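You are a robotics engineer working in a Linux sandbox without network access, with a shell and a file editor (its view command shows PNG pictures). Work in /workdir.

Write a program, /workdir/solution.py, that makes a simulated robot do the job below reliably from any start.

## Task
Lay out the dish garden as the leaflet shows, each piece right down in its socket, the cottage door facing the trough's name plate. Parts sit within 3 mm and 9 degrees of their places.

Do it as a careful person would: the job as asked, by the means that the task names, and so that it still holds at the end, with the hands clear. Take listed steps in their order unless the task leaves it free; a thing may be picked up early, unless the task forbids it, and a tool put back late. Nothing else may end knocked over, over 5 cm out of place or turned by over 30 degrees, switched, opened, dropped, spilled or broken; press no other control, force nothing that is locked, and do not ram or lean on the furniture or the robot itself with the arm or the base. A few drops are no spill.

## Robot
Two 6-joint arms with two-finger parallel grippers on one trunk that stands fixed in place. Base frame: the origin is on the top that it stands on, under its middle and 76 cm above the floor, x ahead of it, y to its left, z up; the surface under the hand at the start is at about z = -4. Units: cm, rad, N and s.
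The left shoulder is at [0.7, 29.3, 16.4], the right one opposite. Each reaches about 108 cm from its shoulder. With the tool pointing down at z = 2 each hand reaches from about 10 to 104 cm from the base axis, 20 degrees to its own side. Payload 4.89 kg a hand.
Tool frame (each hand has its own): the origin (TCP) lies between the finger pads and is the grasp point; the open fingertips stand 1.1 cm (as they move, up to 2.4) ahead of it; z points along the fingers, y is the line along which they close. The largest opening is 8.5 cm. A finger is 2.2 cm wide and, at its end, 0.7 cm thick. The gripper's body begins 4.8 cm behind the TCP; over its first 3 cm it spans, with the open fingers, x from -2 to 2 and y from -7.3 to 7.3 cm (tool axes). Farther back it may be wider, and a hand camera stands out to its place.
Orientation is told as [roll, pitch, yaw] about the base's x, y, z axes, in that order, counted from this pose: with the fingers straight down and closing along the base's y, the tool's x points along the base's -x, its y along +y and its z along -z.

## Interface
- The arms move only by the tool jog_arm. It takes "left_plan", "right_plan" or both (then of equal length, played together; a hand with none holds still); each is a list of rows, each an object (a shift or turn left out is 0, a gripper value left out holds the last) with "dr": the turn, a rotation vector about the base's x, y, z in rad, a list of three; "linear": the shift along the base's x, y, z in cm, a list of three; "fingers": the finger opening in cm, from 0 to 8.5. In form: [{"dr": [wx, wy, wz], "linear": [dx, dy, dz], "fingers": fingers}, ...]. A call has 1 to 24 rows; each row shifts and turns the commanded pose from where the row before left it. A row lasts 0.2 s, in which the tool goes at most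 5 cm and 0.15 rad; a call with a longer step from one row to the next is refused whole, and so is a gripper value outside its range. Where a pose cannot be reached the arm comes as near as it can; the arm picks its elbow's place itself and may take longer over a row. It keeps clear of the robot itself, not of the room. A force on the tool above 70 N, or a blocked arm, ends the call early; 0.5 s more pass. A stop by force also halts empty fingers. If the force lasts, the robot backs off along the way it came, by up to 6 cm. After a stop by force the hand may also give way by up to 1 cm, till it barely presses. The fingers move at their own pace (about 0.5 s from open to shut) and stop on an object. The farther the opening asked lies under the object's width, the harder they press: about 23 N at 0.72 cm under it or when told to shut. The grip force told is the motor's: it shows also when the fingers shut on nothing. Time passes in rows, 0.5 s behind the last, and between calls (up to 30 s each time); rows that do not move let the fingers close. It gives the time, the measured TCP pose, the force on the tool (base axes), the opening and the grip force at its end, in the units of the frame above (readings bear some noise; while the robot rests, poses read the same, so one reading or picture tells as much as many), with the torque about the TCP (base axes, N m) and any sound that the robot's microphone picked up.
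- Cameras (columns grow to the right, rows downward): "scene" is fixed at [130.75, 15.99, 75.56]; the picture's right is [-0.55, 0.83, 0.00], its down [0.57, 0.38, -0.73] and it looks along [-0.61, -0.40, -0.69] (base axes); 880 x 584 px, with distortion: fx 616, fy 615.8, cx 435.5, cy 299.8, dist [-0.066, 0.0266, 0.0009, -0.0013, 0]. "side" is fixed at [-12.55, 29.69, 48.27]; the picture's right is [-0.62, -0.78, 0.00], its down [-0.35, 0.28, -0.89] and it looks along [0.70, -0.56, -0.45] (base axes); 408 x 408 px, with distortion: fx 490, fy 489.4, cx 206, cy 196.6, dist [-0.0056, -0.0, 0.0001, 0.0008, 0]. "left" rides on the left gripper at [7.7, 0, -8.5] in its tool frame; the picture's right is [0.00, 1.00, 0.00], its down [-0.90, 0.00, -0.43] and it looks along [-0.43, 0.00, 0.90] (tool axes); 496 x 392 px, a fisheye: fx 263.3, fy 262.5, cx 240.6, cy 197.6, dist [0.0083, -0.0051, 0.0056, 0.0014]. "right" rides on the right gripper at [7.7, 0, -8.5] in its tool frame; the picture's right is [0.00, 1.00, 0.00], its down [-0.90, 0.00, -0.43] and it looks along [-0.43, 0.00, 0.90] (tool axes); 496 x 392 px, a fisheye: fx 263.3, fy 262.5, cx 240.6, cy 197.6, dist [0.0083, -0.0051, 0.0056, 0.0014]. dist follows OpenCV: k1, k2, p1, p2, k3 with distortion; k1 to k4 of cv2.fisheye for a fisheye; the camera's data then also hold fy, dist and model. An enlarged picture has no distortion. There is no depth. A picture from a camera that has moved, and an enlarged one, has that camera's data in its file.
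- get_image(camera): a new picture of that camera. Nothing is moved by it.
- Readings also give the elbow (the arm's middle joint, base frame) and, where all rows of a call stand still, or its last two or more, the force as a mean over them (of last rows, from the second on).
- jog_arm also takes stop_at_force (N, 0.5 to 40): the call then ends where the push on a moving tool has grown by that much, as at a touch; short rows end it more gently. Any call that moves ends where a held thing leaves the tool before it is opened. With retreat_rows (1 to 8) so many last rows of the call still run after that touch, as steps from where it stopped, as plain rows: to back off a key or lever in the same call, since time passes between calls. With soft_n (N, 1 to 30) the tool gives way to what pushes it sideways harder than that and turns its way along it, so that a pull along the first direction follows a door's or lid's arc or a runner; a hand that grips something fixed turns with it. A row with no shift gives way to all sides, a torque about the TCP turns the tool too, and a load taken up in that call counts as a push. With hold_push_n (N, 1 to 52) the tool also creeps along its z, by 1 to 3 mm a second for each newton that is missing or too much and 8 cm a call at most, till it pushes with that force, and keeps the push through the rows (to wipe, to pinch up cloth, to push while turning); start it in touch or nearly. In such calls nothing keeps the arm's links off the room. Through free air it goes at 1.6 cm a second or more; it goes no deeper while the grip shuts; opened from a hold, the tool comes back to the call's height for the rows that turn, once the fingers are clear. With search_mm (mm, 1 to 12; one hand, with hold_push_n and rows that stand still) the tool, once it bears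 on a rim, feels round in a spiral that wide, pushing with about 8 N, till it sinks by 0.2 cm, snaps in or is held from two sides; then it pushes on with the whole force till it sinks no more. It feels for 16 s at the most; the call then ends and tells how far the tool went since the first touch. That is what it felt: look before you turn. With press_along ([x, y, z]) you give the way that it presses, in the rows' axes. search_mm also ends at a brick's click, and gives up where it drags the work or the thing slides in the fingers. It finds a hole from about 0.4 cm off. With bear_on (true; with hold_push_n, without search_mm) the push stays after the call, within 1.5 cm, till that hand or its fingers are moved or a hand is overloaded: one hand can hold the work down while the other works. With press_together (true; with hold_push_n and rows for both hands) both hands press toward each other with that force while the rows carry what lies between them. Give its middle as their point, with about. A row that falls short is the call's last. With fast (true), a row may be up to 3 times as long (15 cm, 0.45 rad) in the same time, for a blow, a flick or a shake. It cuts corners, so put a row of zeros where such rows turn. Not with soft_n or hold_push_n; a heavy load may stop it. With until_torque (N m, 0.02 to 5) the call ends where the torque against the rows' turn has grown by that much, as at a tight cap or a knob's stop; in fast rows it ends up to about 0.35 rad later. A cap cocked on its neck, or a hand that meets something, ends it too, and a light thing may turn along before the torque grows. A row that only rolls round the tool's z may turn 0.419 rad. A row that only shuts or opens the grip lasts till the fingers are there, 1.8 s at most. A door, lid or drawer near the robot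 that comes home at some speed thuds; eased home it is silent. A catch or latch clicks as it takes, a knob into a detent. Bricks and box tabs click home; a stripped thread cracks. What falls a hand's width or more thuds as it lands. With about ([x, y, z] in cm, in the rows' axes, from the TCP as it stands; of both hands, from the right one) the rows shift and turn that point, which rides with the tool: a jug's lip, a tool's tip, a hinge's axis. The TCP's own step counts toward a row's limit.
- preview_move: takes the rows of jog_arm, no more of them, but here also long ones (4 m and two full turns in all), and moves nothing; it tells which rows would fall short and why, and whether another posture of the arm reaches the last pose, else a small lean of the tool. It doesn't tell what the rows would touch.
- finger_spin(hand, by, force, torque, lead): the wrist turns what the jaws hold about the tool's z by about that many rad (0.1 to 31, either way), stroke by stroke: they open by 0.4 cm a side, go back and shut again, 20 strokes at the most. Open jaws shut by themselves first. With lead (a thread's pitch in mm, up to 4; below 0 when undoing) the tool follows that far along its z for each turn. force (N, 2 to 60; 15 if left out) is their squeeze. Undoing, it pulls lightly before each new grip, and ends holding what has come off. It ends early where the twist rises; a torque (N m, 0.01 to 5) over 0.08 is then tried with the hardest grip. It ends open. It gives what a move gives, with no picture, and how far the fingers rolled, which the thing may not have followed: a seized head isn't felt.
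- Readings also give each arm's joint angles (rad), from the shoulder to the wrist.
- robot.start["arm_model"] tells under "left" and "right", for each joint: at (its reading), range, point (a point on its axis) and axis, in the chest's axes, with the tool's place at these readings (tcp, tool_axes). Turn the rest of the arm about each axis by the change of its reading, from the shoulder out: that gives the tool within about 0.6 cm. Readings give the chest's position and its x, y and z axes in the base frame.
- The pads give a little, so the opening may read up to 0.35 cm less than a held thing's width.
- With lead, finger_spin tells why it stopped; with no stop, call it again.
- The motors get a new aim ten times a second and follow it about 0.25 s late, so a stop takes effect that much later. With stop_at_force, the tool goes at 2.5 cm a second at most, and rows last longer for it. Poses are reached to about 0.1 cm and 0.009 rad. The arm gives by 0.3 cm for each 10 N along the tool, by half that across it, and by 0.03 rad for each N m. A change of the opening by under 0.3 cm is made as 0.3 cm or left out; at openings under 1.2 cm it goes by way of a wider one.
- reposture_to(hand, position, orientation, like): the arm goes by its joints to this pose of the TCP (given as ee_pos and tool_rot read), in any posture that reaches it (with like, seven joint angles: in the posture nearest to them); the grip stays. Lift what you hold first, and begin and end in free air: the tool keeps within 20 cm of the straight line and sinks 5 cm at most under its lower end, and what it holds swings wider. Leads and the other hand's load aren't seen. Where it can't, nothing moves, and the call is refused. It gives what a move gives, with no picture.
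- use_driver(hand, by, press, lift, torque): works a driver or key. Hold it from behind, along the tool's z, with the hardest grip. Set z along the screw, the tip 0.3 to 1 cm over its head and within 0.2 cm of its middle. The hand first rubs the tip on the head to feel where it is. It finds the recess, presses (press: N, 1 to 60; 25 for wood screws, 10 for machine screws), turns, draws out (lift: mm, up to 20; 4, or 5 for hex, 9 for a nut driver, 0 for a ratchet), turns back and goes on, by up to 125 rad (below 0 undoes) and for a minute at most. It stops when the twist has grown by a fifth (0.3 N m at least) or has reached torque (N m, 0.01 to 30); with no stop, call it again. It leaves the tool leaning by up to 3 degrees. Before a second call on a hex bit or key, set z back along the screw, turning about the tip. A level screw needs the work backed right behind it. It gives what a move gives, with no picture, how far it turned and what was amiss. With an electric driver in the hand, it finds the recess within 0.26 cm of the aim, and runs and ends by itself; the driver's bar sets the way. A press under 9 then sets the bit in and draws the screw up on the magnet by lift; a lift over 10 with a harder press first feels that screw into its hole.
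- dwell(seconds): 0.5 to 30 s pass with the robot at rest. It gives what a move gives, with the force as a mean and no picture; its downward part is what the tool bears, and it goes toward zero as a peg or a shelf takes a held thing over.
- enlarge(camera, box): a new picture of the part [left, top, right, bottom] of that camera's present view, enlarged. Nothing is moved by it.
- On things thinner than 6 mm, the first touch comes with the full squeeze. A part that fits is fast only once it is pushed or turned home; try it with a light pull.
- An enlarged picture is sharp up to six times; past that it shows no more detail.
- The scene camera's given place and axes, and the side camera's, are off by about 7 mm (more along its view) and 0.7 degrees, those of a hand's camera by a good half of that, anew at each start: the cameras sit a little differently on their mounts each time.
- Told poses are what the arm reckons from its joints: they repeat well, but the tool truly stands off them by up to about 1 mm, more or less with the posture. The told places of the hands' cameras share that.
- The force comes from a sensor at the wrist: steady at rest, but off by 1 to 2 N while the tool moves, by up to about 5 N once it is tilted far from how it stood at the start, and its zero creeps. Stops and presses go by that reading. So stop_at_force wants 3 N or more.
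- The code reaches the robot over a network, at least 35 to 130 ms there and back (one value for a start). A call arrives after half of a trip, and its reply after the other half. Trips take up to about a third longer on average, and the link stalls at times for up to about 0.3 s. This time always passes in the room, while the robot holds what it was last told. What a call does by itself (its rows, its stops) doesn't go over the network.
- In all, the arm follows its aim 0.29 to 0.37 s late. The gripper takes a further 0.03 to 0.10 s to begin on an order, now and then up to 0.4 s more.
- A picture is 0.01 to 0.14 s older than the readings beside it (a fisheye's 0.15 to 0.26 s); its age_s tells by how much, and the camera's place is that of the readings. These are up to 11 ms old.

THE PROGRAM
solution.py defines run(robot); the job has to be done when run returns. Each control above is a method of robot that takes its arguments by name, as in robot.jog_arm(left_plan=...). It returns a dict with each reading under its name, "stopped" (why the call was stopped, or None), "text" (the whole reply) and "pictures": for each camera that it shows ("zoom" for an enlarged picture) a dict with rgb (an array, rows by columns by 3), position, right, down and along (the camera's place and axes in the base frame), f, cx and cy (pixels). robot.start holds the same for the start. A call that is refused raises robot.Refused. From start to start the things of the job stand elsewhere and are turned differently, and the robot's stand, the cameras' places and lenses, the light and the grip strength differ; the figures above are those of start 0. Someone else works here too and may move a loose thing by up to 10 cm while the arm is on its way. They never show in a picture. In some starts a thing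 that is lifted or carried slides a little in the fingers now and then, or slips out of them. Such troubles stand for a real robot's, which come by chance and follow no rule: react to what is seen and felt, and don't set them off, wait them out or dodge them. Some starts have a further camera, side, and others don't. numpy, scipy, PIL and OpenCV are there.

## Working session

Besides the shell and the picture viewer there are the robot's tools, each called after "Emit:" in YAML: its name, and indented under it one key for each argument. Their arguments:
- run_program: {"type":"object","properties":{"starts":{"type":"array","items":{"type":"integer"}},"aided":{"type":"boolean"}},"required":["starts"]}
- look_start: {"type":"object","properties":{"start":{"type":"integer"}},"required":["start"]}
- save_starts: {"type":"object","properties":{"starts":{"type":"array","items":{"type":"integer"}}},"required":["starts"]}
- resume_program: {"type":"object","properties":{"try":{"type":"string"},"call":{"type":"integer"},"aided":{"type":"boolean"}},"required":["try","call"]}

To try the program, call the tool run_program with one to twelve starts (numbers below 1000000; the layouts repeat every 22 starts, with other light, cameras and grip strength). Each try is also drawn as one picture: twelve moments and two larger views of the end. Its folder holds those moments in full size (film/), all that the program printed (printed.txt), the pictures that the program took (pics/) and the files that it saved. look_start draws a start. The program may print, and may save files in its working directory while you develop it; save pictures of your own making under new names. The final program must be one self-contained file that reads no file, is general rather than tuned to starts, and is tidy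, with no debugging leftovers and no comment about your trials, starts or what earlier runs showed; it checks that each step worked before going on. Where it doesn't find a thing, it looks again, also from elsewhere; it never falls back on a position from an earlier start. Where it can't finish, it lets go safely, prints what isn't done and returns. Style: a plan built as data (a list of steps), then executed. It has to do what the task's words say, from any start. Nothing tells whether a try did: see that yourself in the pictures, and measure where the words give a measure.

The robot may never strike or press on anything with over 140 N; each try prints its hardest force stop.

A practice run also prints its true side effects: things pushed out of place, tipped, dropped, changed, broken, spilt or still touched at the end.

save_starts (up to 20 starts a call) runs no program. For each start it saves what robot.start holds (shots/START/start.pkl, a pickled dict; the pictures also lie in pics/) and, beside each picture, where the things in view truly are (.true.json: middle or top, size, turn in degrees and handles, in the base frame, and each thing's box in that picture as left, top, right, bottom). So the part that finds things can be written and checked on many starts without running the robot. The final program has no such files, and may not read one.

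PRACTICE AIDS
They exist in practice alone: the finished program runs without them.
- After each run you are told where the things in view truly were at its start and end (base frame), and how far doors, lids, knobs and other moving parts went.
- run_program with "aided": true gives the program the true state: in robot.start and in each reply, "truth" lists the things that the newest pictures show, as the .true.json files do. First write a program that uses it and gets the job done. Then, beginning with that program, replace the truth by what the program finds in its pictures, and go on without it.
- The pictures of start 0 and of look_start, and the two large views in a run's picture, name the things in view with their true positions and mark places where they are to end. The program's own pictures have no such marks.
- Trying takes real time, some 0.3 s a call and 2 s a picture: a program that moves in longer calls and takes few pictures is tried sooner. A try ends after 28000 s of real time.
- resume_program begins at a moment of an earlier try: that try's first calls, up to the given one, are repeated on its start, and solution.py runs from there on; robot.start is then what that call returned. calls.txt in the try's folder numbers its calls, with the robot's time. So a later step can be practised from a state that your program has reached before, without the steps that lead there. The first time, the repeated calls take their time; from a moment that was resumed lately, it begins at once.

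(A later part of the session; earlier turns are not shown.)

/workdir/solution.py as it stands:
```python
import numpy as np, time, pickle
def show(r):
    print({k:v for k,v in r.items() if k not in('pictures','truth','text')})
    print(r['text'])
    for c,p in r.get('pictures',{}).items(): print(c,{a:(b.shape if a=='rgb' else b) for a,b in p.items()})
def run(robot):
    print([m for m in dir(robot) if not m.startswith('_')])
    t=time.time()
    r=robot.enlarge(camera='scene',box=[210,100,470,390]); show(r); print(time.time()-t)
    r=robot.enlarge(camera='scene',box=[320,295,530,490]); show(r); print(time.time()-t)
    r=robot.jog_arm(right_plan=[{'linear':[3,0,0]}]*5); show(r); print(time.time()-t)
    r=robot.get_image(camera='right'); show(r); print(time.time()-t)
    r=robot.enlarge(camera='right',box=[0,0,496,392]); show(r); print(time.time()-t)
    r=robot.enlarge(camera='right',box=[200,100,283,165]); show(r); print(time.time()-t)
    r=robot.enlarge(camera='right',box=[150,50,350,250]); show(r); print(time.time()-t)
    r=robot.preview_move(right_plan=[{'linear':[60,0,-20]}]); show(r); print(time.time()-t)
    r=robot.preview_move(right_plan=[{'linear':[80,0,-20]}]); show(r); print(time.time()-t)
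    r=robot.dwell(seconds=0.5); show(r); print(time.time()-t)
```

View /workdir/runs/003_start0/film.png

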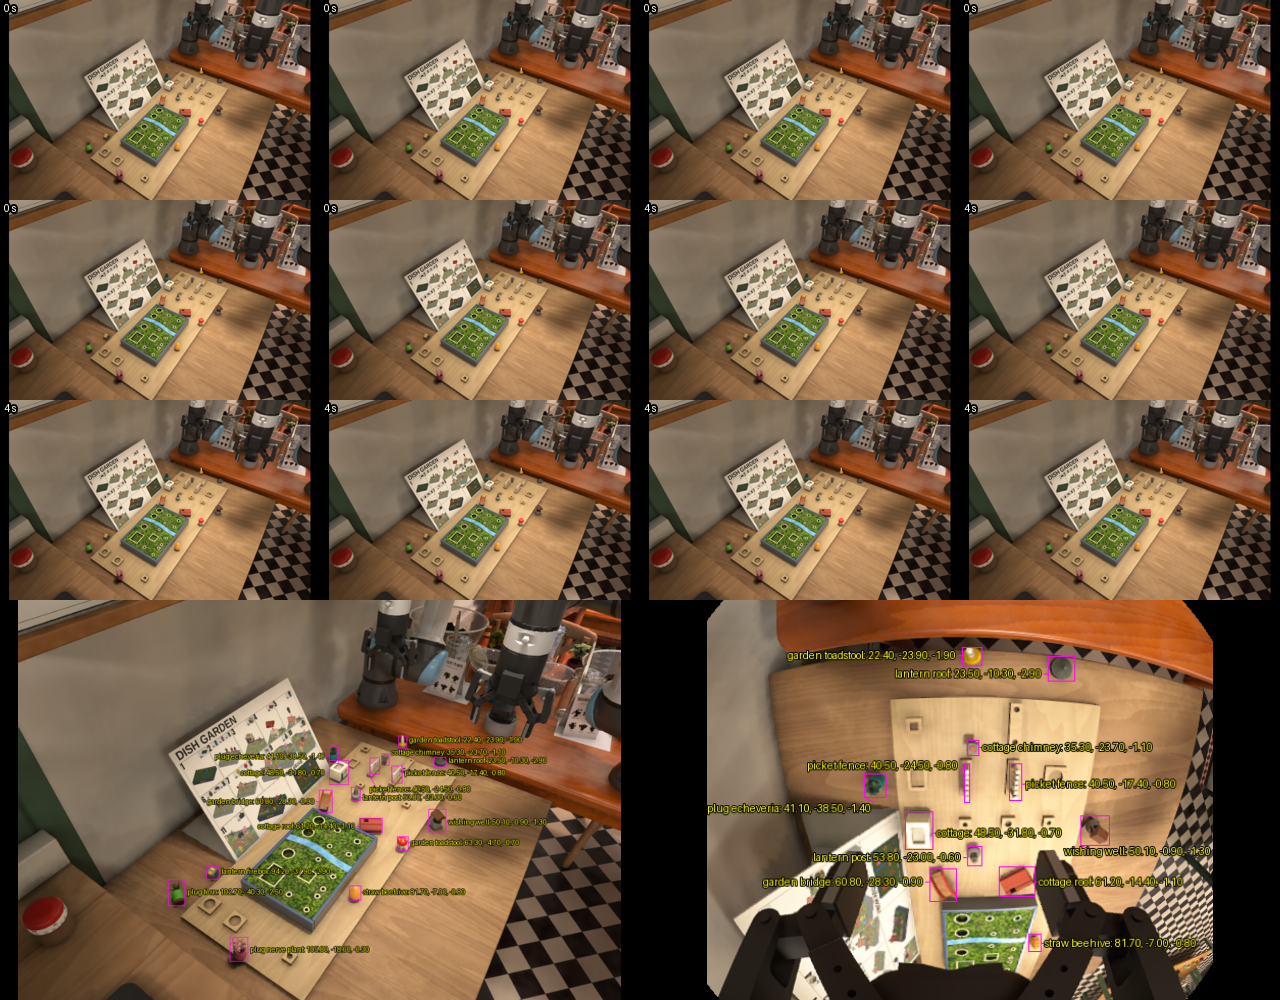

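View /workdir/runs/003_start0/pics/001_zoom.png

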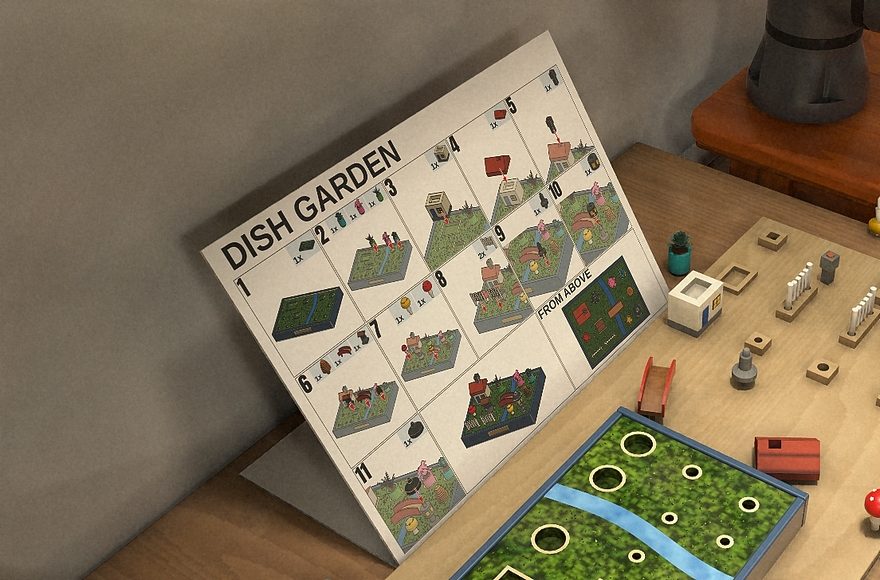

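View /workdir/runs/003_start0/pics/002_zoom.png

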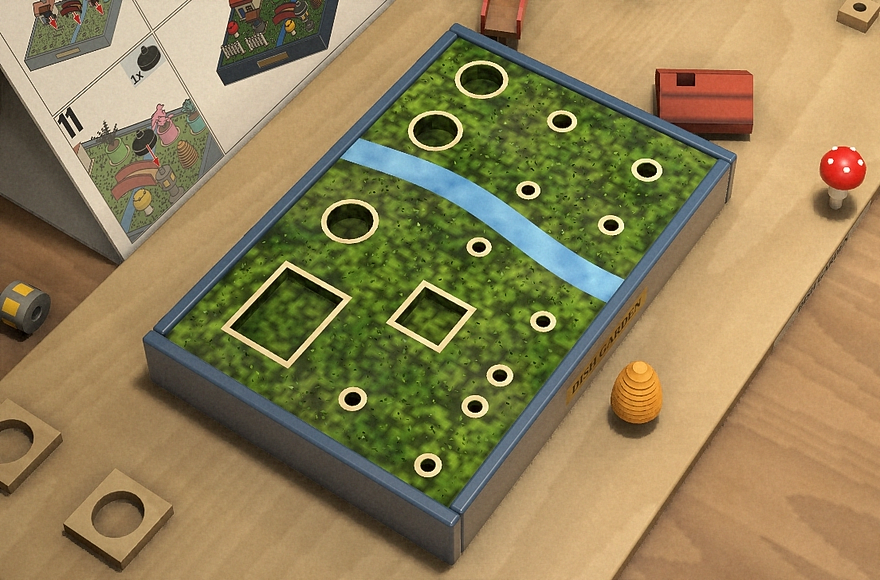

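View /workdir/runs/003_start0/pics/006_zoom.png

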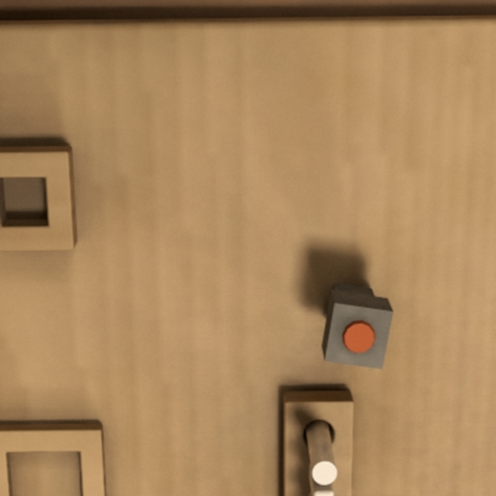

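View /workdir/runs/003_start0/pics/007_zoom.png

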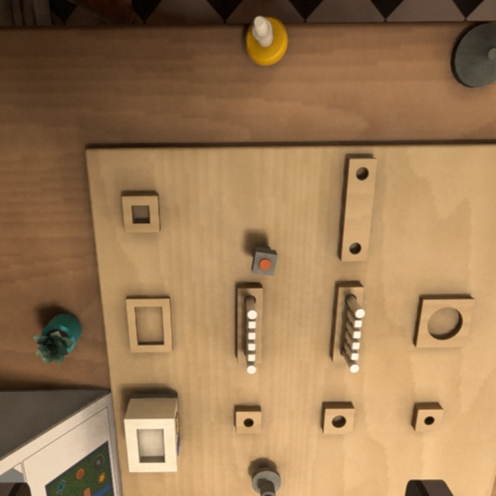

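```bash
cd /workdir; python3 -c "
import json,collections,pickle,numpy as np
for i in range(40):
    t=json.load(open(f'shots/{i}/pics/000_scene.true.json'))
    d=pickle.load(open(f'shots/{i}/start.pkl','rb'))
    T={}
    for th in t['things']: T.setdefault(th['name'],[]).append(th)
    p=d['pictures']
    print(i,[th['centre'] for th in T['picket fence']],[(th['centre'],th['yaw']) for th in T.get('plug fern',[])], d['left_ee_pos'],d['right_ee_pos'],d['right_tool_rot'],d['right_joint angles'], 'side' in p, p['scene']['position'],p['right']['f'],p['right']['rgb'].shape)
"
```

```text
0 [[40.5, -24.5, -0.8], [40.5, -17.4, -0.8]] [([102.7, -40.3, -2.5], -37.0)] [55.67, 6.86, 33.06] [28.34, -26.57, 26.46] [0.0, 0.0, 0.0] [0.089, -0.646, 0.0, 2.208, 1.562, 1.571, 0.089] True [130.75  15.99  75.56] 263.3 (392, 496, 3)
1 [[35.5, -29.5, -0.8], [35.5, -22.4, -0.8]] [([83.2, -10.7, 0.1], 139.0)] [56.11, 0.26, 31.53] [40.04, -39.27, 23.56] [0.0, 0.0, 0.002] [-0.323, -0.412, 0.0, 2.178, 1.765, 1.571, -0.323] True [124.08  38.6   71.28] 263.3 (392, 496, 3)
2 [[40.5, -24.5, -0.8], [40.5, -17.4, -0.8]] [([94.0, -34.8, 0.1], 26.0)] [47.44, -2.15, 24.97] [28.76, -26.1, 30.79] [0.0, 0.0, 0.0] [0.106, -0.621, 0.0, 2.089, 1.47, 1.571, 0.105] True [127.56  16.57  76.09] 263.3 (392, 496, 3)
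3 [[35.5, -29.5, -0.8], [35.5, -22.4, -0.8]] [([104.4, -32.6, -1.1], 112.0)] [47.21, -4.97, 25.89] [39.39, -39.96, 23.01] [0.0, 0.002, 0.0] [-0.353, -0.429, 0.0, 2.201, 1.768, 1.571, -0.353] True [118.42  25.68  72.74] 263.3 (392, 496, 3)
4 [[35.5, -29.5, -0.8], [35.5, -22.4, -0.8]] [([82.3, -10.2, 0.1], 134.0)] [55.27, 9.66, 32.65] [45.51, -32.87, 20.02] [0.0, 0.0, 0.0] [-0.11, -0.199, 0.0, 2.131, 1.932, 1.571, -0.11] True [137.09  16.5   68.31] 263.3 (392, 496, 3)
5 [[35.5, -29.5, -0.8], [35.5, -22.4, -0.8]] [([100.6, -36.7, 0.1], -85.0)] [47.36, -3.85, 22.4] [24.41, -30.24, 31.26] [-0.002, 0.0, 0.0] [-0.091, -0.808, 0.0, 2.129, 1.321, 1.571, -0.091] True [143.81  33.38  91.38] 263.3 (392, 496, 3)
6 [[40.5, -24.5, -0.8], [40.5, -17.4, -0.8]] [([104.6, -16.2, 0.1], 62.0)] [63.9, 10.22, 25.65] [52.31, -38.17, 20.07] [0.0, -0.002, -0.002] [-0.209, -0.045, 0.0, 1.997, 1.953, 1.571, -0.208] True [131.01  41.21  70.69] 263.3 (392, 496, 3)
7 [[35.5, -29.5, -0.8], [35.5, -22.4, -0.8]] [([95.2, -41.5, -1.1], -88.0)] [55.95, 4.25, 25.27] [29.52, -37.18, 26.04] [0.0, 0.0, 0.002] [-0.391, -0.757, 0.0, 2.251, 1.496, 1.571, -0.393] True [133.32  28.13 109.39] 263.3 (392, 496, 3)
8 [[35.5, -24.5, -0.8], [35.5, -17.4, -0.8]] [([103.3, -19.6, -1.1], 177.0)] [56.05, -1.58, 30.96] [25.23, -29.53, 30.1] [0.0, -0.002, 0.004] [-0.049, -0.78, 0.0, 2.154, 1.375, 1.571, -0.051] True [140.59  31.02 106.98] 263.3 (392, 496, 3)
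9 [[40.5, -24.5, -0.8], [40.5, -17.4, -0.8]] [([100.0, -18.6, 0.1], 63.0)] [55.08, 10.71, 22.66] [54.38, -38.88, 20.07] [0.0, 0.0, 0.002] [-0.216, 0.005, 0.0, 1.95, 1.955, 1.571, -0.216] True [119.6   41.13  63.18] 263.3 (392, 496, 3)
10 [[35.5, -29.5, -0.8], [35.5, -22.4, -0.8]] [([89.6, -43.3, -1.1], 156.0)] [47.47, 0.64, 28.65] [34.72, -32.42, 25.15] [0.0, 0.0, 0.0] [-0.136, -0.543, 0.0, 2.201, 1.658, 1.571, -0.136] True [126.64  38.78 117.1 ] 263.3 (392, 496, 3)
11 [[40.5, -24.5, -0.8], [40.5, -17.4, -0.8]] [([109.0, -12.6, -2.8], -40.0)] [55.79, 6.03, 30.12] [35.86, -31.13, 26.64] [0.0, -0.002, 0.0] [-0.087, -0.499, 0.0, 2.143, 1.646, 1.571, -0.086] True [119.66  32.59  82.32] 263.3 (392, 496, 3)
12 [[35.5, -29.5, -0.8], [35.5, -22.4, -0.8]] [([102.0, -42.2, -1.1], 89.0)] [47.37, -2.92, 29.51] [26.36, -28.44, 32.42] [0.002, -0.002, 0.003] [0.005, -0.717, 0.0, 2.077, 1.361, 1.569, 0.003] True [132.92  23.9   67.74] 263.3 (392, 496, 3)
13 [[35.5, -29.5, -0.8], [35.5, -22.4, -0.8]] [([78.2, -10.1, 0.1], -175.0)] [47.49, 0.81, 26.43] [29.28, -25.49, 25.87] [0.002, 0.0, 0.0] [0.127, -0.6, 0.0, 2.206, 1.606, 1.569, 0.126] True [125.28  33.83  71.72] 263.3 (392, 496, 3)
14 [[40.5, -24.5, -0.8], [40.5, -17.4, -0.8]] [([96.3, -40.6, -1.1], -152.0)] [56.13, 0.84, 32.58] [41.32, -37.97, 25.42] [0.0, 0.002, 0.002] [-0.274, -0.38, 0.0, 2.11, 1.73, 1.571, -0.274] True [154.4   45.21  76.  ] 263.3 (392, 496, 3)
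15 [[35.5, -29.5, -0.8], [35.5, -22.4, -0.8]] [([99.8, -11.2, 0.1], -113.0)] [64.39, 8.32, 29.67] [48.29, -43.67, 22.04] [0.0, 0.0, 0.0] [-0.361, -0.169, 0.0, 2.053, 1.883, 1.571, -0.361] True [132.75  21.8   64.04] 263.3 (392, 496, 3)
16 [[35.5, -29.5, -0.8], [35.5, -22.4, -0.8]] [([99.1, -23.3, 0.1], -115.0)] [56.12, -0.06, 22.46] [39.81, -39.5, 19.96] [0.0, 0.0, 0.002] [-0.333, -0.396, 0.0, 2.262, 1.868, 1.571, -0.335] True [151.08  49.97  83.99] 263.3 (392, 496, 3)
17 [[35.5, -24.5, -0.8], [35.5, -17.4, -0.8]] [([92.1, -4.8, 0.1], 169.0)] [55.97, 2.97, 27.01] [27.52, -27.35, 29.8] [0.002, 0.002, 0.001] [0.056, -0.677, 0.0, 2.133, 1.454, 1.569, 0.054] True [135.3   12.74  61.56] 263.3 (392, 496, 3)
18 [[35.5, -29.5, -0.8], [35.5, -22.4, -0.8]] [([87.2, -38.6, 0.1], 124.0)] [38.59, -4.42, 31.64] [35.37, -43.58, 24.64] [0.0, 0.0, 0.002] [-0.527, -0.569, 0.0, 2.225, 1.656, 1.571, -0.529] True [117.17  19.12  80.97] 263.3 (392, 496, 3)
19 [[40.5, -24.5, -0.8], [40.5, -17.4, -0.8]] [([105.4, -39.2, -1.1], -50.0)] [58.84, 8.28, 29.66] [27.06, -27.82, 27.95] [0.0, 0.002, 0.002] [0.037, -0.703, 0.0, 2.189, 1.484, 1.571, 0.035] True [132.27  41.74  64.19] 263.3 (392, 496, 3)
20 [[35.5, -29.5, -0.8], [35.5, -22.4, -0.8]] [([87.4, -38.9, 0.1], 21.0)] [56.11, 0.71, 30.74] [27.28, -27.63, 32.55] [0.0, 0.0, 0.002] [0.044, -0.677, 0.0, 2.063, 1.384, 1.571, 0.044] True [114.42   6.59  72.05] 263.3 (392, 496, 3)
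21 [[35.5, -29.5, -0.8], [35.5, -22.4, -0.8]] [([88.6, -4.0, -2.6], 169.0)] [64.53, 5.28, 22.27] [42.59, -36.5, 19.99] [0.0, 0.0, 0.0] [-0.222, -0.3, 0.0, 2.203, 1.902, 1.571, -0.222] True [113.33  10.97  88.89] 263.3 (392, 496, 3)
22 [[40.5, -24.5, -0.8], [40.5, -17.4, -0.8]] [([102.8, -40.2, -2.5], -37.0)] [64.51, 5.86, 24.76] [36.54, -30.24, 23.79] [0.0, 0.0, 0.004] [-0.056, -0.459, 0.0, 2.196, 1.737, 1.571, -0.058] True [130.32  12.42  77.94] 263.3 (392, 496, 3)
23 [[35.5, -29.5, -0.8], [35.5, -22.4, -0.8]] [([83.2, -10.7, 0.1], 139.0)] [47.47, -0.77, 28.14] [53.03, -44.89, 20.04] [0.0, 0.0, 0.0] [-0.351, -0.028, 0.0, 1.983, 1.955, 1.571, -0.351] True [112.59  21.76  92.78] 263.3 (392, 496, 3)
24 [[40.5, -24.5, -0.8], [40.5, -17.4, -0.8]] [([94.0, -34.8, 0.1], 26.0)] [63.08, 0.65, 23.44] [28.86, -25.98, 31.21] [-0.002, 0.0, 0.004] [0.112, -0.613, 0.0, 2.075, 1.463, 1.573, 0.108] True [117.68  11.86  87.02] 263.3 (392, 496, 3)
25 [[35.5, -29.5, -0.8], [35.5, -22.4, -0.8]] [([104.4, -32.6, -1.1], 112.0)] [47.27, -4.51, 29.13] [39.05, -40.29, 24.41] [0.002, 0.0, -0.002] [-0.367, -0.45, 0.0, 2.176, 1.726, 1.569, -0.365] True [110.14   7.6   89.66] 263.3 (392, 496, 3)
26 [[35.5, -29.5, -0.8], [35.5, -22.4, -0.8]] [([82.3, -10.3, 0.1], 134.0)] [56.01, 2.99, 30.44] [45.48, -32.86, 22.15] [0.0, -0.002, 0.0] [-0.11, -0.22, 0.0, 2.089, 1.869, 1.571, -0.11] True [117.24  11.59  89.91] 263.3 (392, 496, 3)
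27 [[35.5, -29.5, -0.8], [35.5, -22.4, -0.8]] [([100.6, -36.7, 0.1], -85.0)] [47.05, -6.18, 25.49] [22.4, -31.74, 28.3] [0.0, 0.0, 0.002] [-0.208, -0.922, 0.0, 2.224, 1.302, 1.571, -0.208] True [159.83  25.5   75.7 ] 263.3 (392, 496, 3)
28 [[40.5, -24.5, -0.8], [40.5, -17.4, -0.8]] [([104.7, -16.1, 0.1], 62.0)] [64.55, 4.59, 23.56] [29.07, -25.75, 28.31] [0.0, 0.0, 0.0] [0.119, -0.611, 0.0, 2.149, 1.538, 1.571, 0.119] True [142.68  13.52  73.93] 263.3 (392, 496, 3)
29 [[35.5, -29.5, -0.8], [35.5, -22.4, -0.8]] [([95.2, -41.5, -1.1], -88.0)] [47.42, -1.92, 28.94] [27.34, -27.61, 28.52] [0.0, 0.0, 0.0] [0.045, -0.691, 0.0, 2.171, 1.48, 1.571, 0.045] True [126.7   10.86  73.01] 263.3 (392, 496, 3)
30 [[35.5, -24.5, -0.8], [35.5, -17.4, -0.8]] [([103.3, -19.6, -1.1], 177.0)] [55.93, 4.37, 30.87] [37.08, -42.18, 23.12] [0.0, 0.0, -0.002] [-0.452, -0.508, 0.0, 2.238, 1.73, 1.571, -0.45] True [132.81  57.97  97.09] 263.3 (392, 496, 3)
31 [[40.5, -24.5, -0.8], [40.5, -17.4, -0.8]] [([100.0, -18.6, 0.1], 63.0)] [54.9, 11.55, 32.23] [30.34, -24.15, 28.1] [0.0, 0.002, 0.001] [0.171, -0.548, 0.0, 2.129, 1.58, 1.571, 0.169] True [114.28  25.4   82.31] 263.3 (392, 496, 3)
32 [[35.5, -29.5, -0.8], [35.5, -22.4, -0.8]] [([89.6, -43.3, -1.1], 156.0)] [55.99, -3.26, 30.23] [40.9, -38.42, 20.01] [0.0, -0.002, 0.002] [-0.29, -0.36, 0.0, 2.241, 1.883, 1.571, -0.29] True [119.79  35.04  75.17] 263.3 (392, 496, 3)
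33 [[40.5, -24.5, -0.8], [40.5, -17.4, -0.8]] [([108.9, -12.6, -2.8], -40.0)] [56.01, 3.17, 25.83] [28.26, -26.65, 27.58] [0.0, 0.002, 0.0] [0.086, -0.648, 0.0, 2.18, 1.531, 1.571, 0.086] True [122.04  15.99  88.89] 263.3 (392, 496, 3)
34 [[35.5, -29.5, -0.8], [35.5, -22.4, -0.8]] [([102.0, -42.2, -1.1], 89.0)] [47.46, -0.74, 26.13] [26.57, -28.31, 28.39] [0.0, -0.002, 0.002] [0.014, -0.726, 0.0, 2.185, 1.459, 1.571, 0.012] True [127.78  15.04  79.27] 263.3 (392, 496, 3)
35 [[35.5, -29.5, -0.8], [35.5, -22.4, -0.8]] [([78.2, -10.1, 0.1], -175.0)] [47.42, -2.49, 25.19] [31.89, -35.18, 27.56] [-0.002, -0.002, 0.0] [-0.267, -0.66, 0.0, 2.185, 1.527, 1.571, -0.267] True [124.94  20.15  81.65] 263.3 (392, 496, 3)
36 [[40.5, -24.5, -0.8], [40.5, -17.4, -0.8]] [([96.3, -40.6, -1.1], -152.0)] [55.99, 3.63, 31.07] [27.62, -27.34, 27.62] [0.0, 0.0, 0.0] [0.058, -0.681, 0.0, 2.19, 1.51, 1.571, 0.058] True [120.22  35.53  62.15] 263.3 (392, 496, 3)
37 [[35.5, -29.5, -0.8], [35.5, -22.4, -0.8]] [([99.7, -11.2, 0.1], -113.0)] [56.04, 2.3, 22.92] [37.99, -28.45, 24.35] [0.0, 0.0, 0.0] [0.005, -0.398, 0.0, 2.15, 1.751, 1.571, 0.005] True [130.63  21.74  66.96] 263.3 (392, 496, 3)
38 [[35.5, -29.5, -0.8], [35.5, -22.4, -0.8]] [([99.1, -23.3, 0.1], -115.0)] [56.16, 0.12, 22.8] [26.92, -27.97, 30.59] [0.0, 0.0, 0.002] [0.028, -0.702, 0.0, 2.121, 1.419, 1.571, 0.028] True [130.63  35.63 113.41] 263.3 (392, 496, 3)
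39 [[35.5, -24.5, -0.8], [35.5, -17.4, -0.8]] [([92.1, -4.8, 0.1], 169.0)] [55.47, 8.68, 33.01] [51.81, -39.88, 20.09] [0.0, -0.002, 0.001] [-0.251, -0.061, 0.0, 2.012, 1.953, 1.571, -0.251] True [121.22  19.35  76.09] 263.3 (392, 496, 3)
```

View /workdir/v/m12.png

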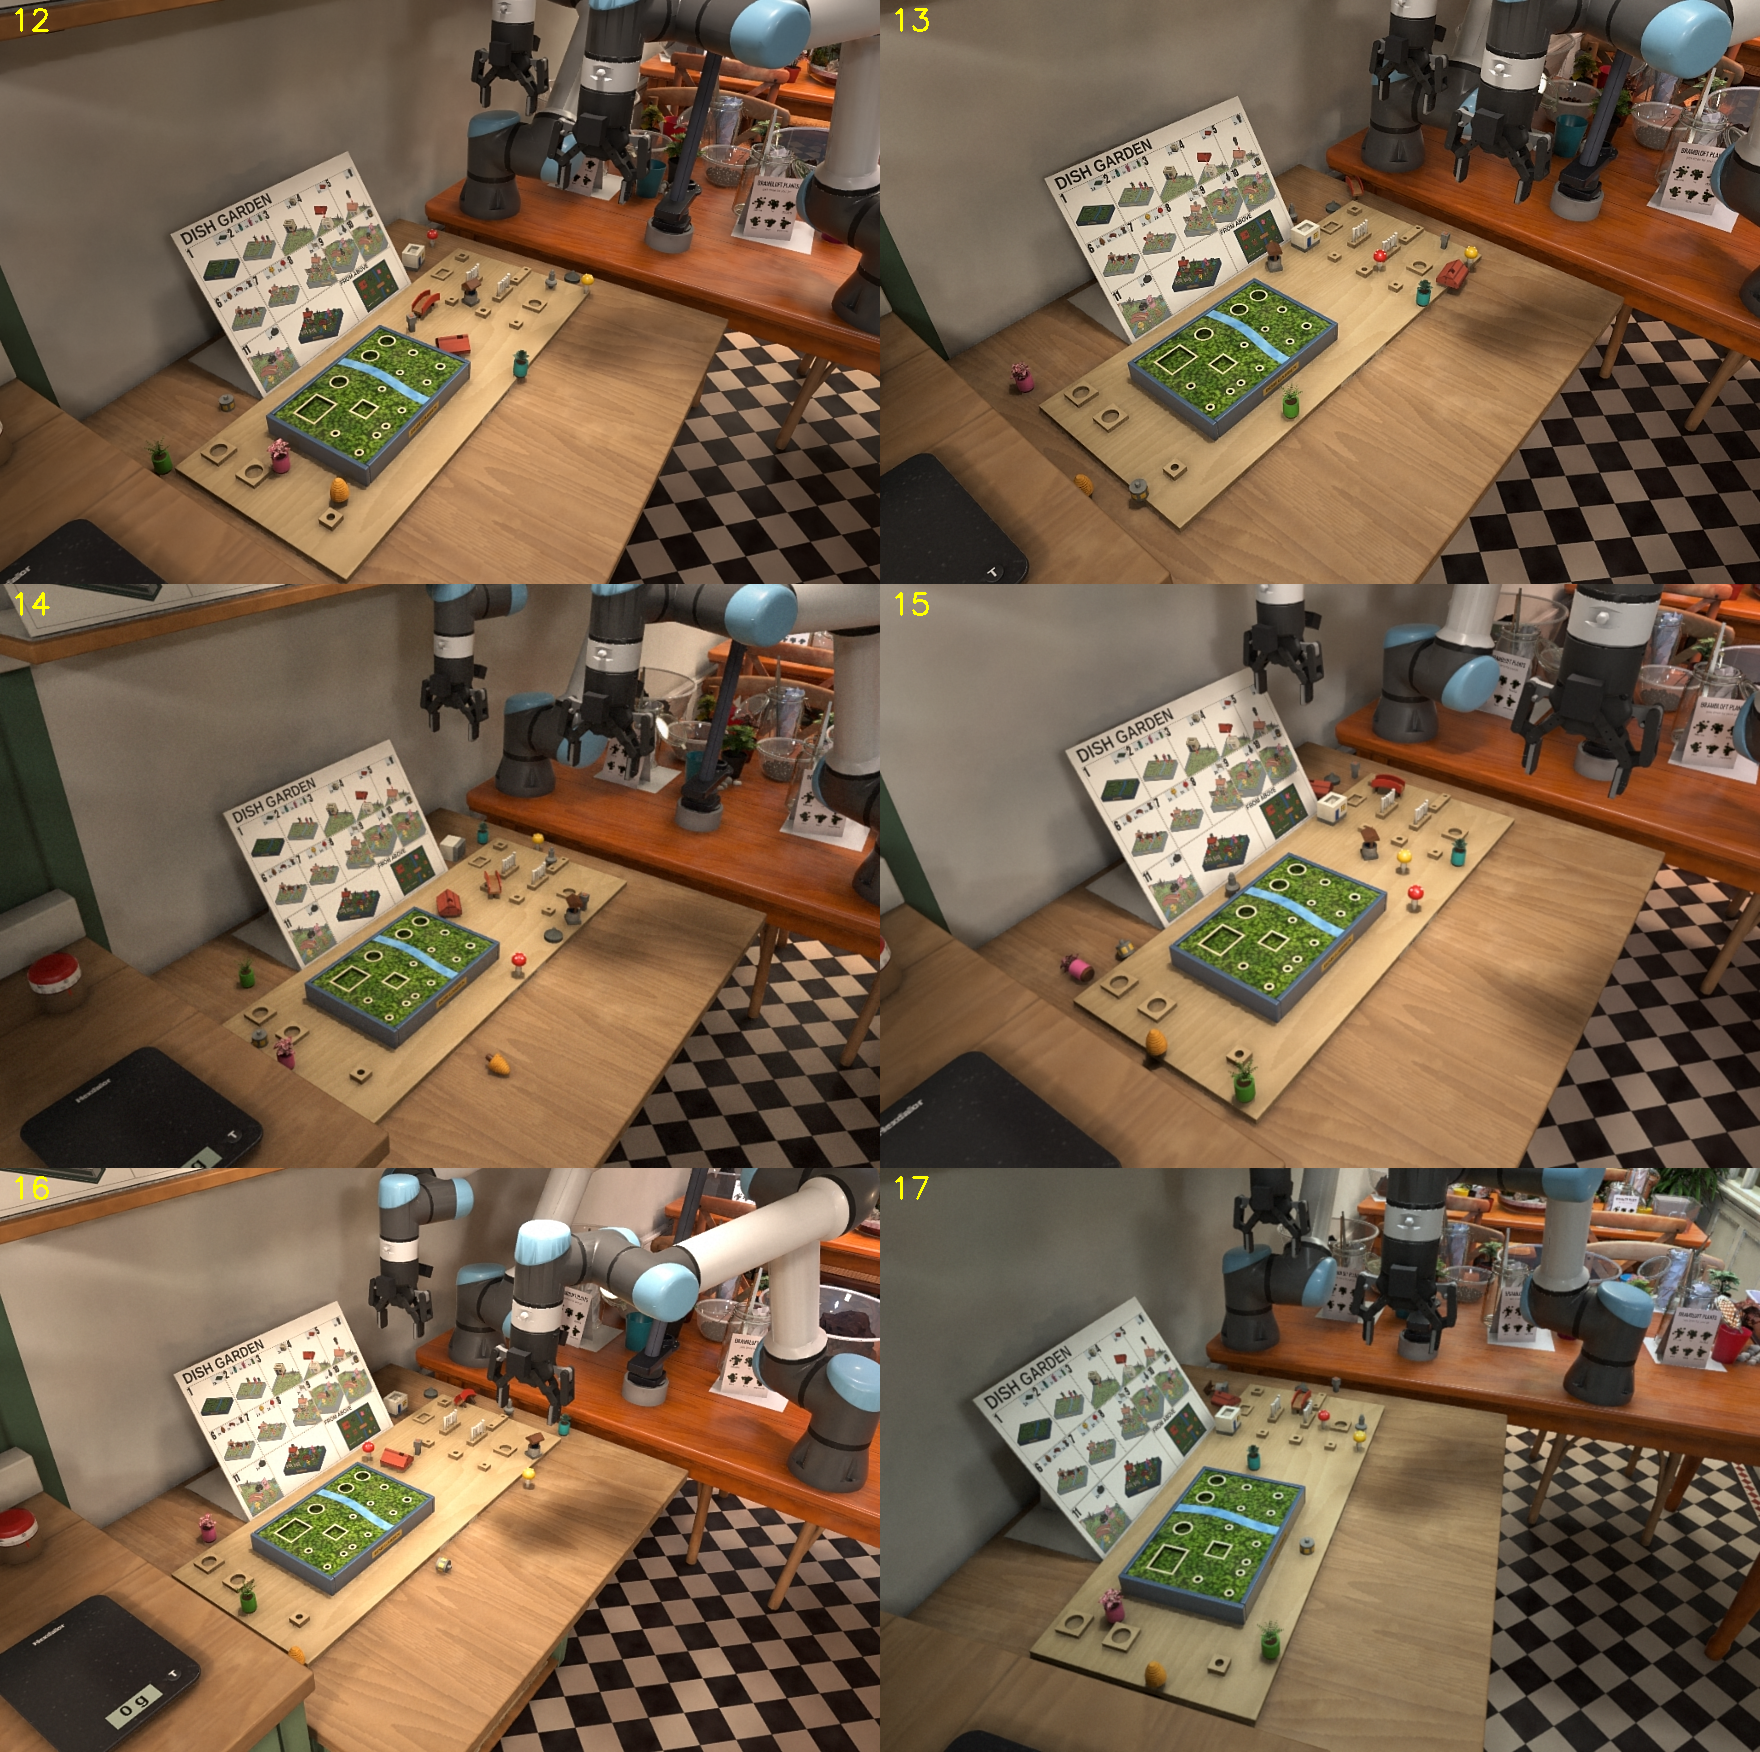

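```bash
cd /workdir; mkdir -p dev; cat > dev/base.py <<'EOF'
import numpy as np, time, pickle, cv2
from scipy.spatial.transform import Rotation as Rot
R0=np.diag([-1.,1,-1])
def rv(v): return Rot.from_rotvec(v).as_matrix()
def toolR(yaw=0,tilt=0,tdir=None):
    """yaw in deg; tilt deg: fingers lean toward azimuth tdir (default: yaw)"""
    if tdir is None: tdir=yaw
    a=np.radians(tdir); ax=np.array([np.sin(a),-np.cos(a),0])
    return rv(ax*np.radians(tilt))@rv([0,0,np.radians(yaw)])@R0
class B:
    def __init__(s,robot): s.r=robot; s.last=robot.start; s.log=[]
    def pose(s,h): return np.array(s.last[h+'_ee_pos']),Rot.from_euler('xyz',s.last[h+'_tool_rot']).as_matrix()@R0
    def go(s,h,p=None,R=None,fingers=None,step=4.5,**kw):
        p0,Ra=s.pose(h)
        d=np.zeros(3) if p is None else np.array(p,float)-p0
        w=np.zeros(3) if R is None else Rot.from_matrix(R@Ra.T).as_rotvec()
        n=int(max(1,np.ceil(np.linalg.norm(d)/step),np.ceil(np.linalg.norm(w)/0.14)))
        row={'linear':list(d/n),'dr':list(w/n)}
        if fingers is not None: row['fingers']=fingers
        while n>0:
            s.last=s.r.jog_arm(**{h+'_plan':[row]*min(n,24)},**kw); n-=24
            if s.last['stopped']: print('STOP',s.last['stopped']); break
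        print(h,s.last[h+'_ee_pos'],s.last[h+'_tool_rot'],s.last[h+'_joint angles'],s.last[h+'_elbow'],s.last[h+'_force'],s.last[h+'_opening'])
        return s.last
    def pic(s,h):
        r=s.r.get_image(camera=h); p=r['pictures'][h]; s.log.append((h,None,{k:v for k,v in s.last.items() if k!='pictures'},p)); return p
    def zoom(s,h,box):
        r=s.r.enlarge(camera=h,box=[int(b) for b in box]); p=r['pictures']['zoom']; s.log.append((h,box,{k:v for k,v in s.last.items() if k!='pictures'},p)); return p
    def save(s): pickle.dump(s.log,open('log.pkl','wb'))
def proj(c,P):
    P=np.asarray(P,float)-c['position']; X=np.stack([P@c['right'],P@c['down'],P@c['along']],-1)
    x,y=X[...,0]/X[...,2],X[...,1]/X[...,2]
    m=c.get('model')
    if m=='fisheye':
        r=np.hypot(X[...,0],X[...,1]); t=np.arctan2(r,X[...,2]); k=c['dist']; td=t*(1+k[0]*t**2+k[1]*t**4+k[2]*t**6+k[3]*t**8); x,y=X[...,0]/r*td,X[...,1]/r*td
    elif m=='radial':
        k=c['dist']; r2=x*x+y*y; g=1+k[0]*r2+k[1]*r2*r2
        x,y=x*g+2*k[2]*x*y+k[3]*(r2+2*x*x),y*g+k[2]*(r2+2*y*y)+2*k[3]*x*y
    return np.stack([c['f']*x+c['cx'],c.get('fy',c['f'])*y+c['cy']],-1)
def ray(c,uv):
    uv=np.asarray(uv,float).reshape(-1,1,2); K=np.array([[c['f'],0,c['cx']],[0,c.get('fy',c['f']),c['cy']],[0,0,1]])
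    m=c.get('model')
    if m=='fisheye': n=cv2.fisheye.undistortPoints(uv,K,np.array(c['dist'],float))
    else: n=cv2.undistortPoints(uv,K,np.array(c.get('dist',[0,0,0,0,0]),float))
    n=n.reshape(-1,2); d=n[:,:1]*np.array(c['right'])+n[:,1:]*np.array(c['down'])+np.array(c['along'])
    return d/np.linalg.norm(d,axis=1,keepdims=True)
def onz(c,uv,z):
    d=ray(c,uv); o=np.array(c['position']); return o+d*((z-o[2])/d[:,2:])
def tri(obs):
    A=np.zeros((3,3)); b=np.zeros(3)
    for c,uv in obs:
        d=ray(c,uv)[0]; M=np.eye(3)-np.outer(d,d); A+=M; b+=M@np.array(c['position'])
    P=np.linalg.solve(A,b); return P,[np.round(proj(c,P)-uv,1) for c,uv in obs]
def load(f):
    import json
    c=json.load(open(f+'.json')); c={k:(np.array(v) if isinstance(v,list) else v) for k,v in c.items()}; c['rgb']=cv2.imread(f+'.png')[...,::-1].copy(); return c
EOF
cat dev/base.py > solution.py; cat >> solution.py <<'EOF'
def run(robot):
    b=B(robot)
    b.go('left',[50,10,40],toolR(-90,0))
    b.go('left',[50,8,45],toolR(-90,65)); b.pic('left'); b.zoom('left',[100,50,400,340])
    b.go('left',[30,8,45],toolR(-90,65,-100)); b.pic('left'); b.zoom('left',[100,50,400,340])
    b.go('left',[30,8,62],toolR(-90,65,-100)); b.pic('left'); b.zoom('left',[100,50,400,340])
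    b.go('left',[65,8,62],toolR(-90,65)); b.pic('left'); b.zoom('left',[100,50,400,340])
    b.go('left',[70,8,35],toolR(-45,50)); b.pic('left'); b.zoom('left',[100,50,400,340])
    b.go('left',[66,-8,20],toolR(-90,35)); c=b.pic('left')
    for x in (78,67,56):
        for y,z in((-50,14),(-43,2)):
            u,v=proj(c,[x,y,z]); b.zoom('left',[u-50,v-50,u+50,v+50])
    b.save()
EOF
```

```text
(no output)
```

Emit:
run_program:
  starts: [0]

```text
start 0: the program ran to its end; ended at 17 s after 24 calls; force stops 0; side effects: none; picture: runs/004_start0/film.png
truly, at the start (base frame, cm): cottage middle [48.5, -31.8, -0.7], turned -180.0 degrees; cottage roof middle [61.2, -14.4, -1.1], turned -57.0 degrees; cottage chimney middle [35.3, -23.7, -1.1], turned -9.0 degrees; plug fern middle [102.7, -40.3, -2.5], turned -37.0 degrees; garden toadstool middle [63.3, -4.7, -0.7], turned 103.0 degrees; picket fence middle [40.5, -24.5, -0.8], turned -180.0 degrees; wishing well middle [50.1, -0.9, -1.3], turned -122.0 degrees; plug nerve plant middle [105.8, -18.6, -0.3], turned 171.0 degrees; lantern post middle [53.8, -23.0, -0.6], turned -140.0 degrees; picket fence middle [40.5, -17.4, -0.8], turned 180.0 degrees; garden bridge middle [60.8, -28.3, -0.9], turned 23.0 degrees; lantern firebox middle [94.2, -37.9, -2.9], turned -175.0 degrees; garden toadstool middle [22.4, -23.9, -1.9], turned 147.0 degrees; plug echeveria middle [41.1, -38.5, -1.4], turned -36.0 degrees; lantern roof middle [23.5, -10.3, -2.9], turned 147.0 degrees; straw beehive middle [81.7, -7.0, -0.8], turned -170.0 degrees
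truly, at the end (base frame, cm): cottage middle [48.5, -31.8, -0.7], turned -180.0 degrees; cottage roof middle [61.2, -14.4, -1.1], turned -57.0 degrees; cottage chimney middle [35.3, -23.7, -1.1], turned -9.0 degrees; plug fern middle [102.7, -40.3, -2.5], turned -37.0 degrees; garden toadstool middle [63.3, -4.7, -0.7], turned 103.0 degrees; picket fence middle [40.5, -24.5, -0.8], turned -180.0 degrees; wishing well middle [50.1, -0.9, -1.3], turned -122.0 degrees; plug nerve plant middle [105.8, -18.6, -0.3], turned 171.0 degrees; lantern post middle [53.8, -23.0, -0.6], turned -140.0 degrees; picket fence middle [40.5, -17.4, -0.8], turned 180.0 degrees; garden bridge middle [60.8, -28.3, -0.9], turned 23.0 degrees; lantern firebox middle [94.2, -37.9, -2.9], turned -175.0 degrees; garden toadstool middle [22.4, -23.9, -1.9], turned 147.0 degrees; plug echeveria middle [41.1, -38.5, -1.4], turned -36.0 degrees; lantern roof middle [23.5, -10.3, -2.9], turned 147.0 degrees; straw beehive middle [81.7, -7.0, -0.8], turned -170.0 degrees
left [50.1, 9.97, 39.99] [0.005, -0.002, -1.567] [0.379, 0.091, 0.0, 1.34, 1.436, 1.571, -1.189] [9.29, 39.89, 58.69] [-0.3, 0.3, 0.6] 8.53
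left [49.97, 7.98, 45.07] [0.006, -1.133, -1.576] [-0.03, -0.129, 0.0, 1.766, 1.571, 0.438, -1.646] [0.51, 41.07, 58.49] [3.5, 0.7, 1.2] 8.53
left [29.96, 8.03, 44.97] [-0.358, -1.107, -1.348] [-0.038, -0.508, 0.0, 1.932, 1.0, 0.478, -1.869] [-14.59, 40.49, 53.5] [3.5, 0.0, 1.2] 8.53
left [29.98, 7.96, 62.03] [-0.347, -1.094, -1.363] [-0.031, -0.365, 0.0, 1.389, 0.614, 0.49, -1.855] [-9.12, 40.81, 56.1] [2.8, 0.3, 0.6] 8.53
left [65.11, 7.98, 61.96] [-0.004, -1.14, -1.572] [-0.023, 0.312, 0.0, 0.843, 1.094, 0.433, -1.635] [19.09, 41.59, 56.82] [3.4, 0.7, 0.9] 8.53
left [69.98, 8.06, 35.08] [0.002, -0.874, -0.784] [0.143, 0.225, 0.0, 1.716, 2.707, 1.096, -0.445] [15.3, 40.0, 57.8] [1.7, 0.9, 2.0] 8.53
left [65.96, -8.07, 20.0] [0.004, -0.611, -1.573] [0.351, 0.564, 0.0, 1.396, 2.199, 1.004, -1.15] [27.09, 33.49, 52.3] [1.3, 0.4, 1.3] 8.53
```

```bash
cd /workdir; ls runs/004_start0 runs/004_start0/pics; cat > dev/mont.py <<'EOF'
import sys,cv2,numpy as np,os
def mont(ims,out,cols=3,labels=None):
    h=max(i.shape[0] for i in ims); w=max(i.shape[1] for i in ims)
    rows=-(-len(ims)//cols); M=np.zeros((rows*h,cols*w,3),np.uint8)
    for k,i in enumerate(ims):
        i=i.copy()
        if labels: cv2.putText(i,str(labels[k]),(5,18),0,0.55,(0,255,255),2)
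        M[k//cols*h:k//cols*h+i.shape[0],k%cols*w:k%cols*w+i.shape[1]]=i
    cv2.imwrite(out,M)
if __name__=='__main__':
    fs=sys.argv[3:]; mont([cv2.imread(f) for f in fs],sys.argv[1],int(sys.argv[2]),[os.path.basename(f)[:-4] for f in fs])
EOF
python3 dev/mont.py v/a.png 3 $(ls runs/004_start0/pics/*_left.png | tail -6); python3 dev/mont.py v/b.png 3 $(ls runs/004_start0/pics/*_zoom.png | tail -6);  python3 dev/mont.py v/c.png 3 $(ls runs/004_start0/pics/*_zoom.png | head -5)
```

```text
runs/004_start0:
calls.txt
film
film.png
log.pkl
pics
printed.txt
solution.py

runs/004_start0/pics:
000_left.json
000_left.png
000_right.json
000_right.png
000_scene.json
000_scene.png
000_side.json
000_side.png
004_left.json
004_left.png
005_zoom.json
005_zoom.png
007_left.json
007_left.png
008_zoom.json
008_zoom.png
010_left.json
010_left.png
011_zoom.json
011_zoom.png
014_left.json
014_left.png
015_zoom.json
015_zoom.png
017_left.json
017_left.png
018_zoom.json
018_zoom.png
020_left.json
020_left.png
021_zoom.json
021_zoom.png
022_zoom.json
022_zoom.png
024_zoom.json
024_zoom.png
025_zoom.json
025_zoom.png
026_zoom.json
026_zoom.png
027_zoom.json
027_zoom.png
```

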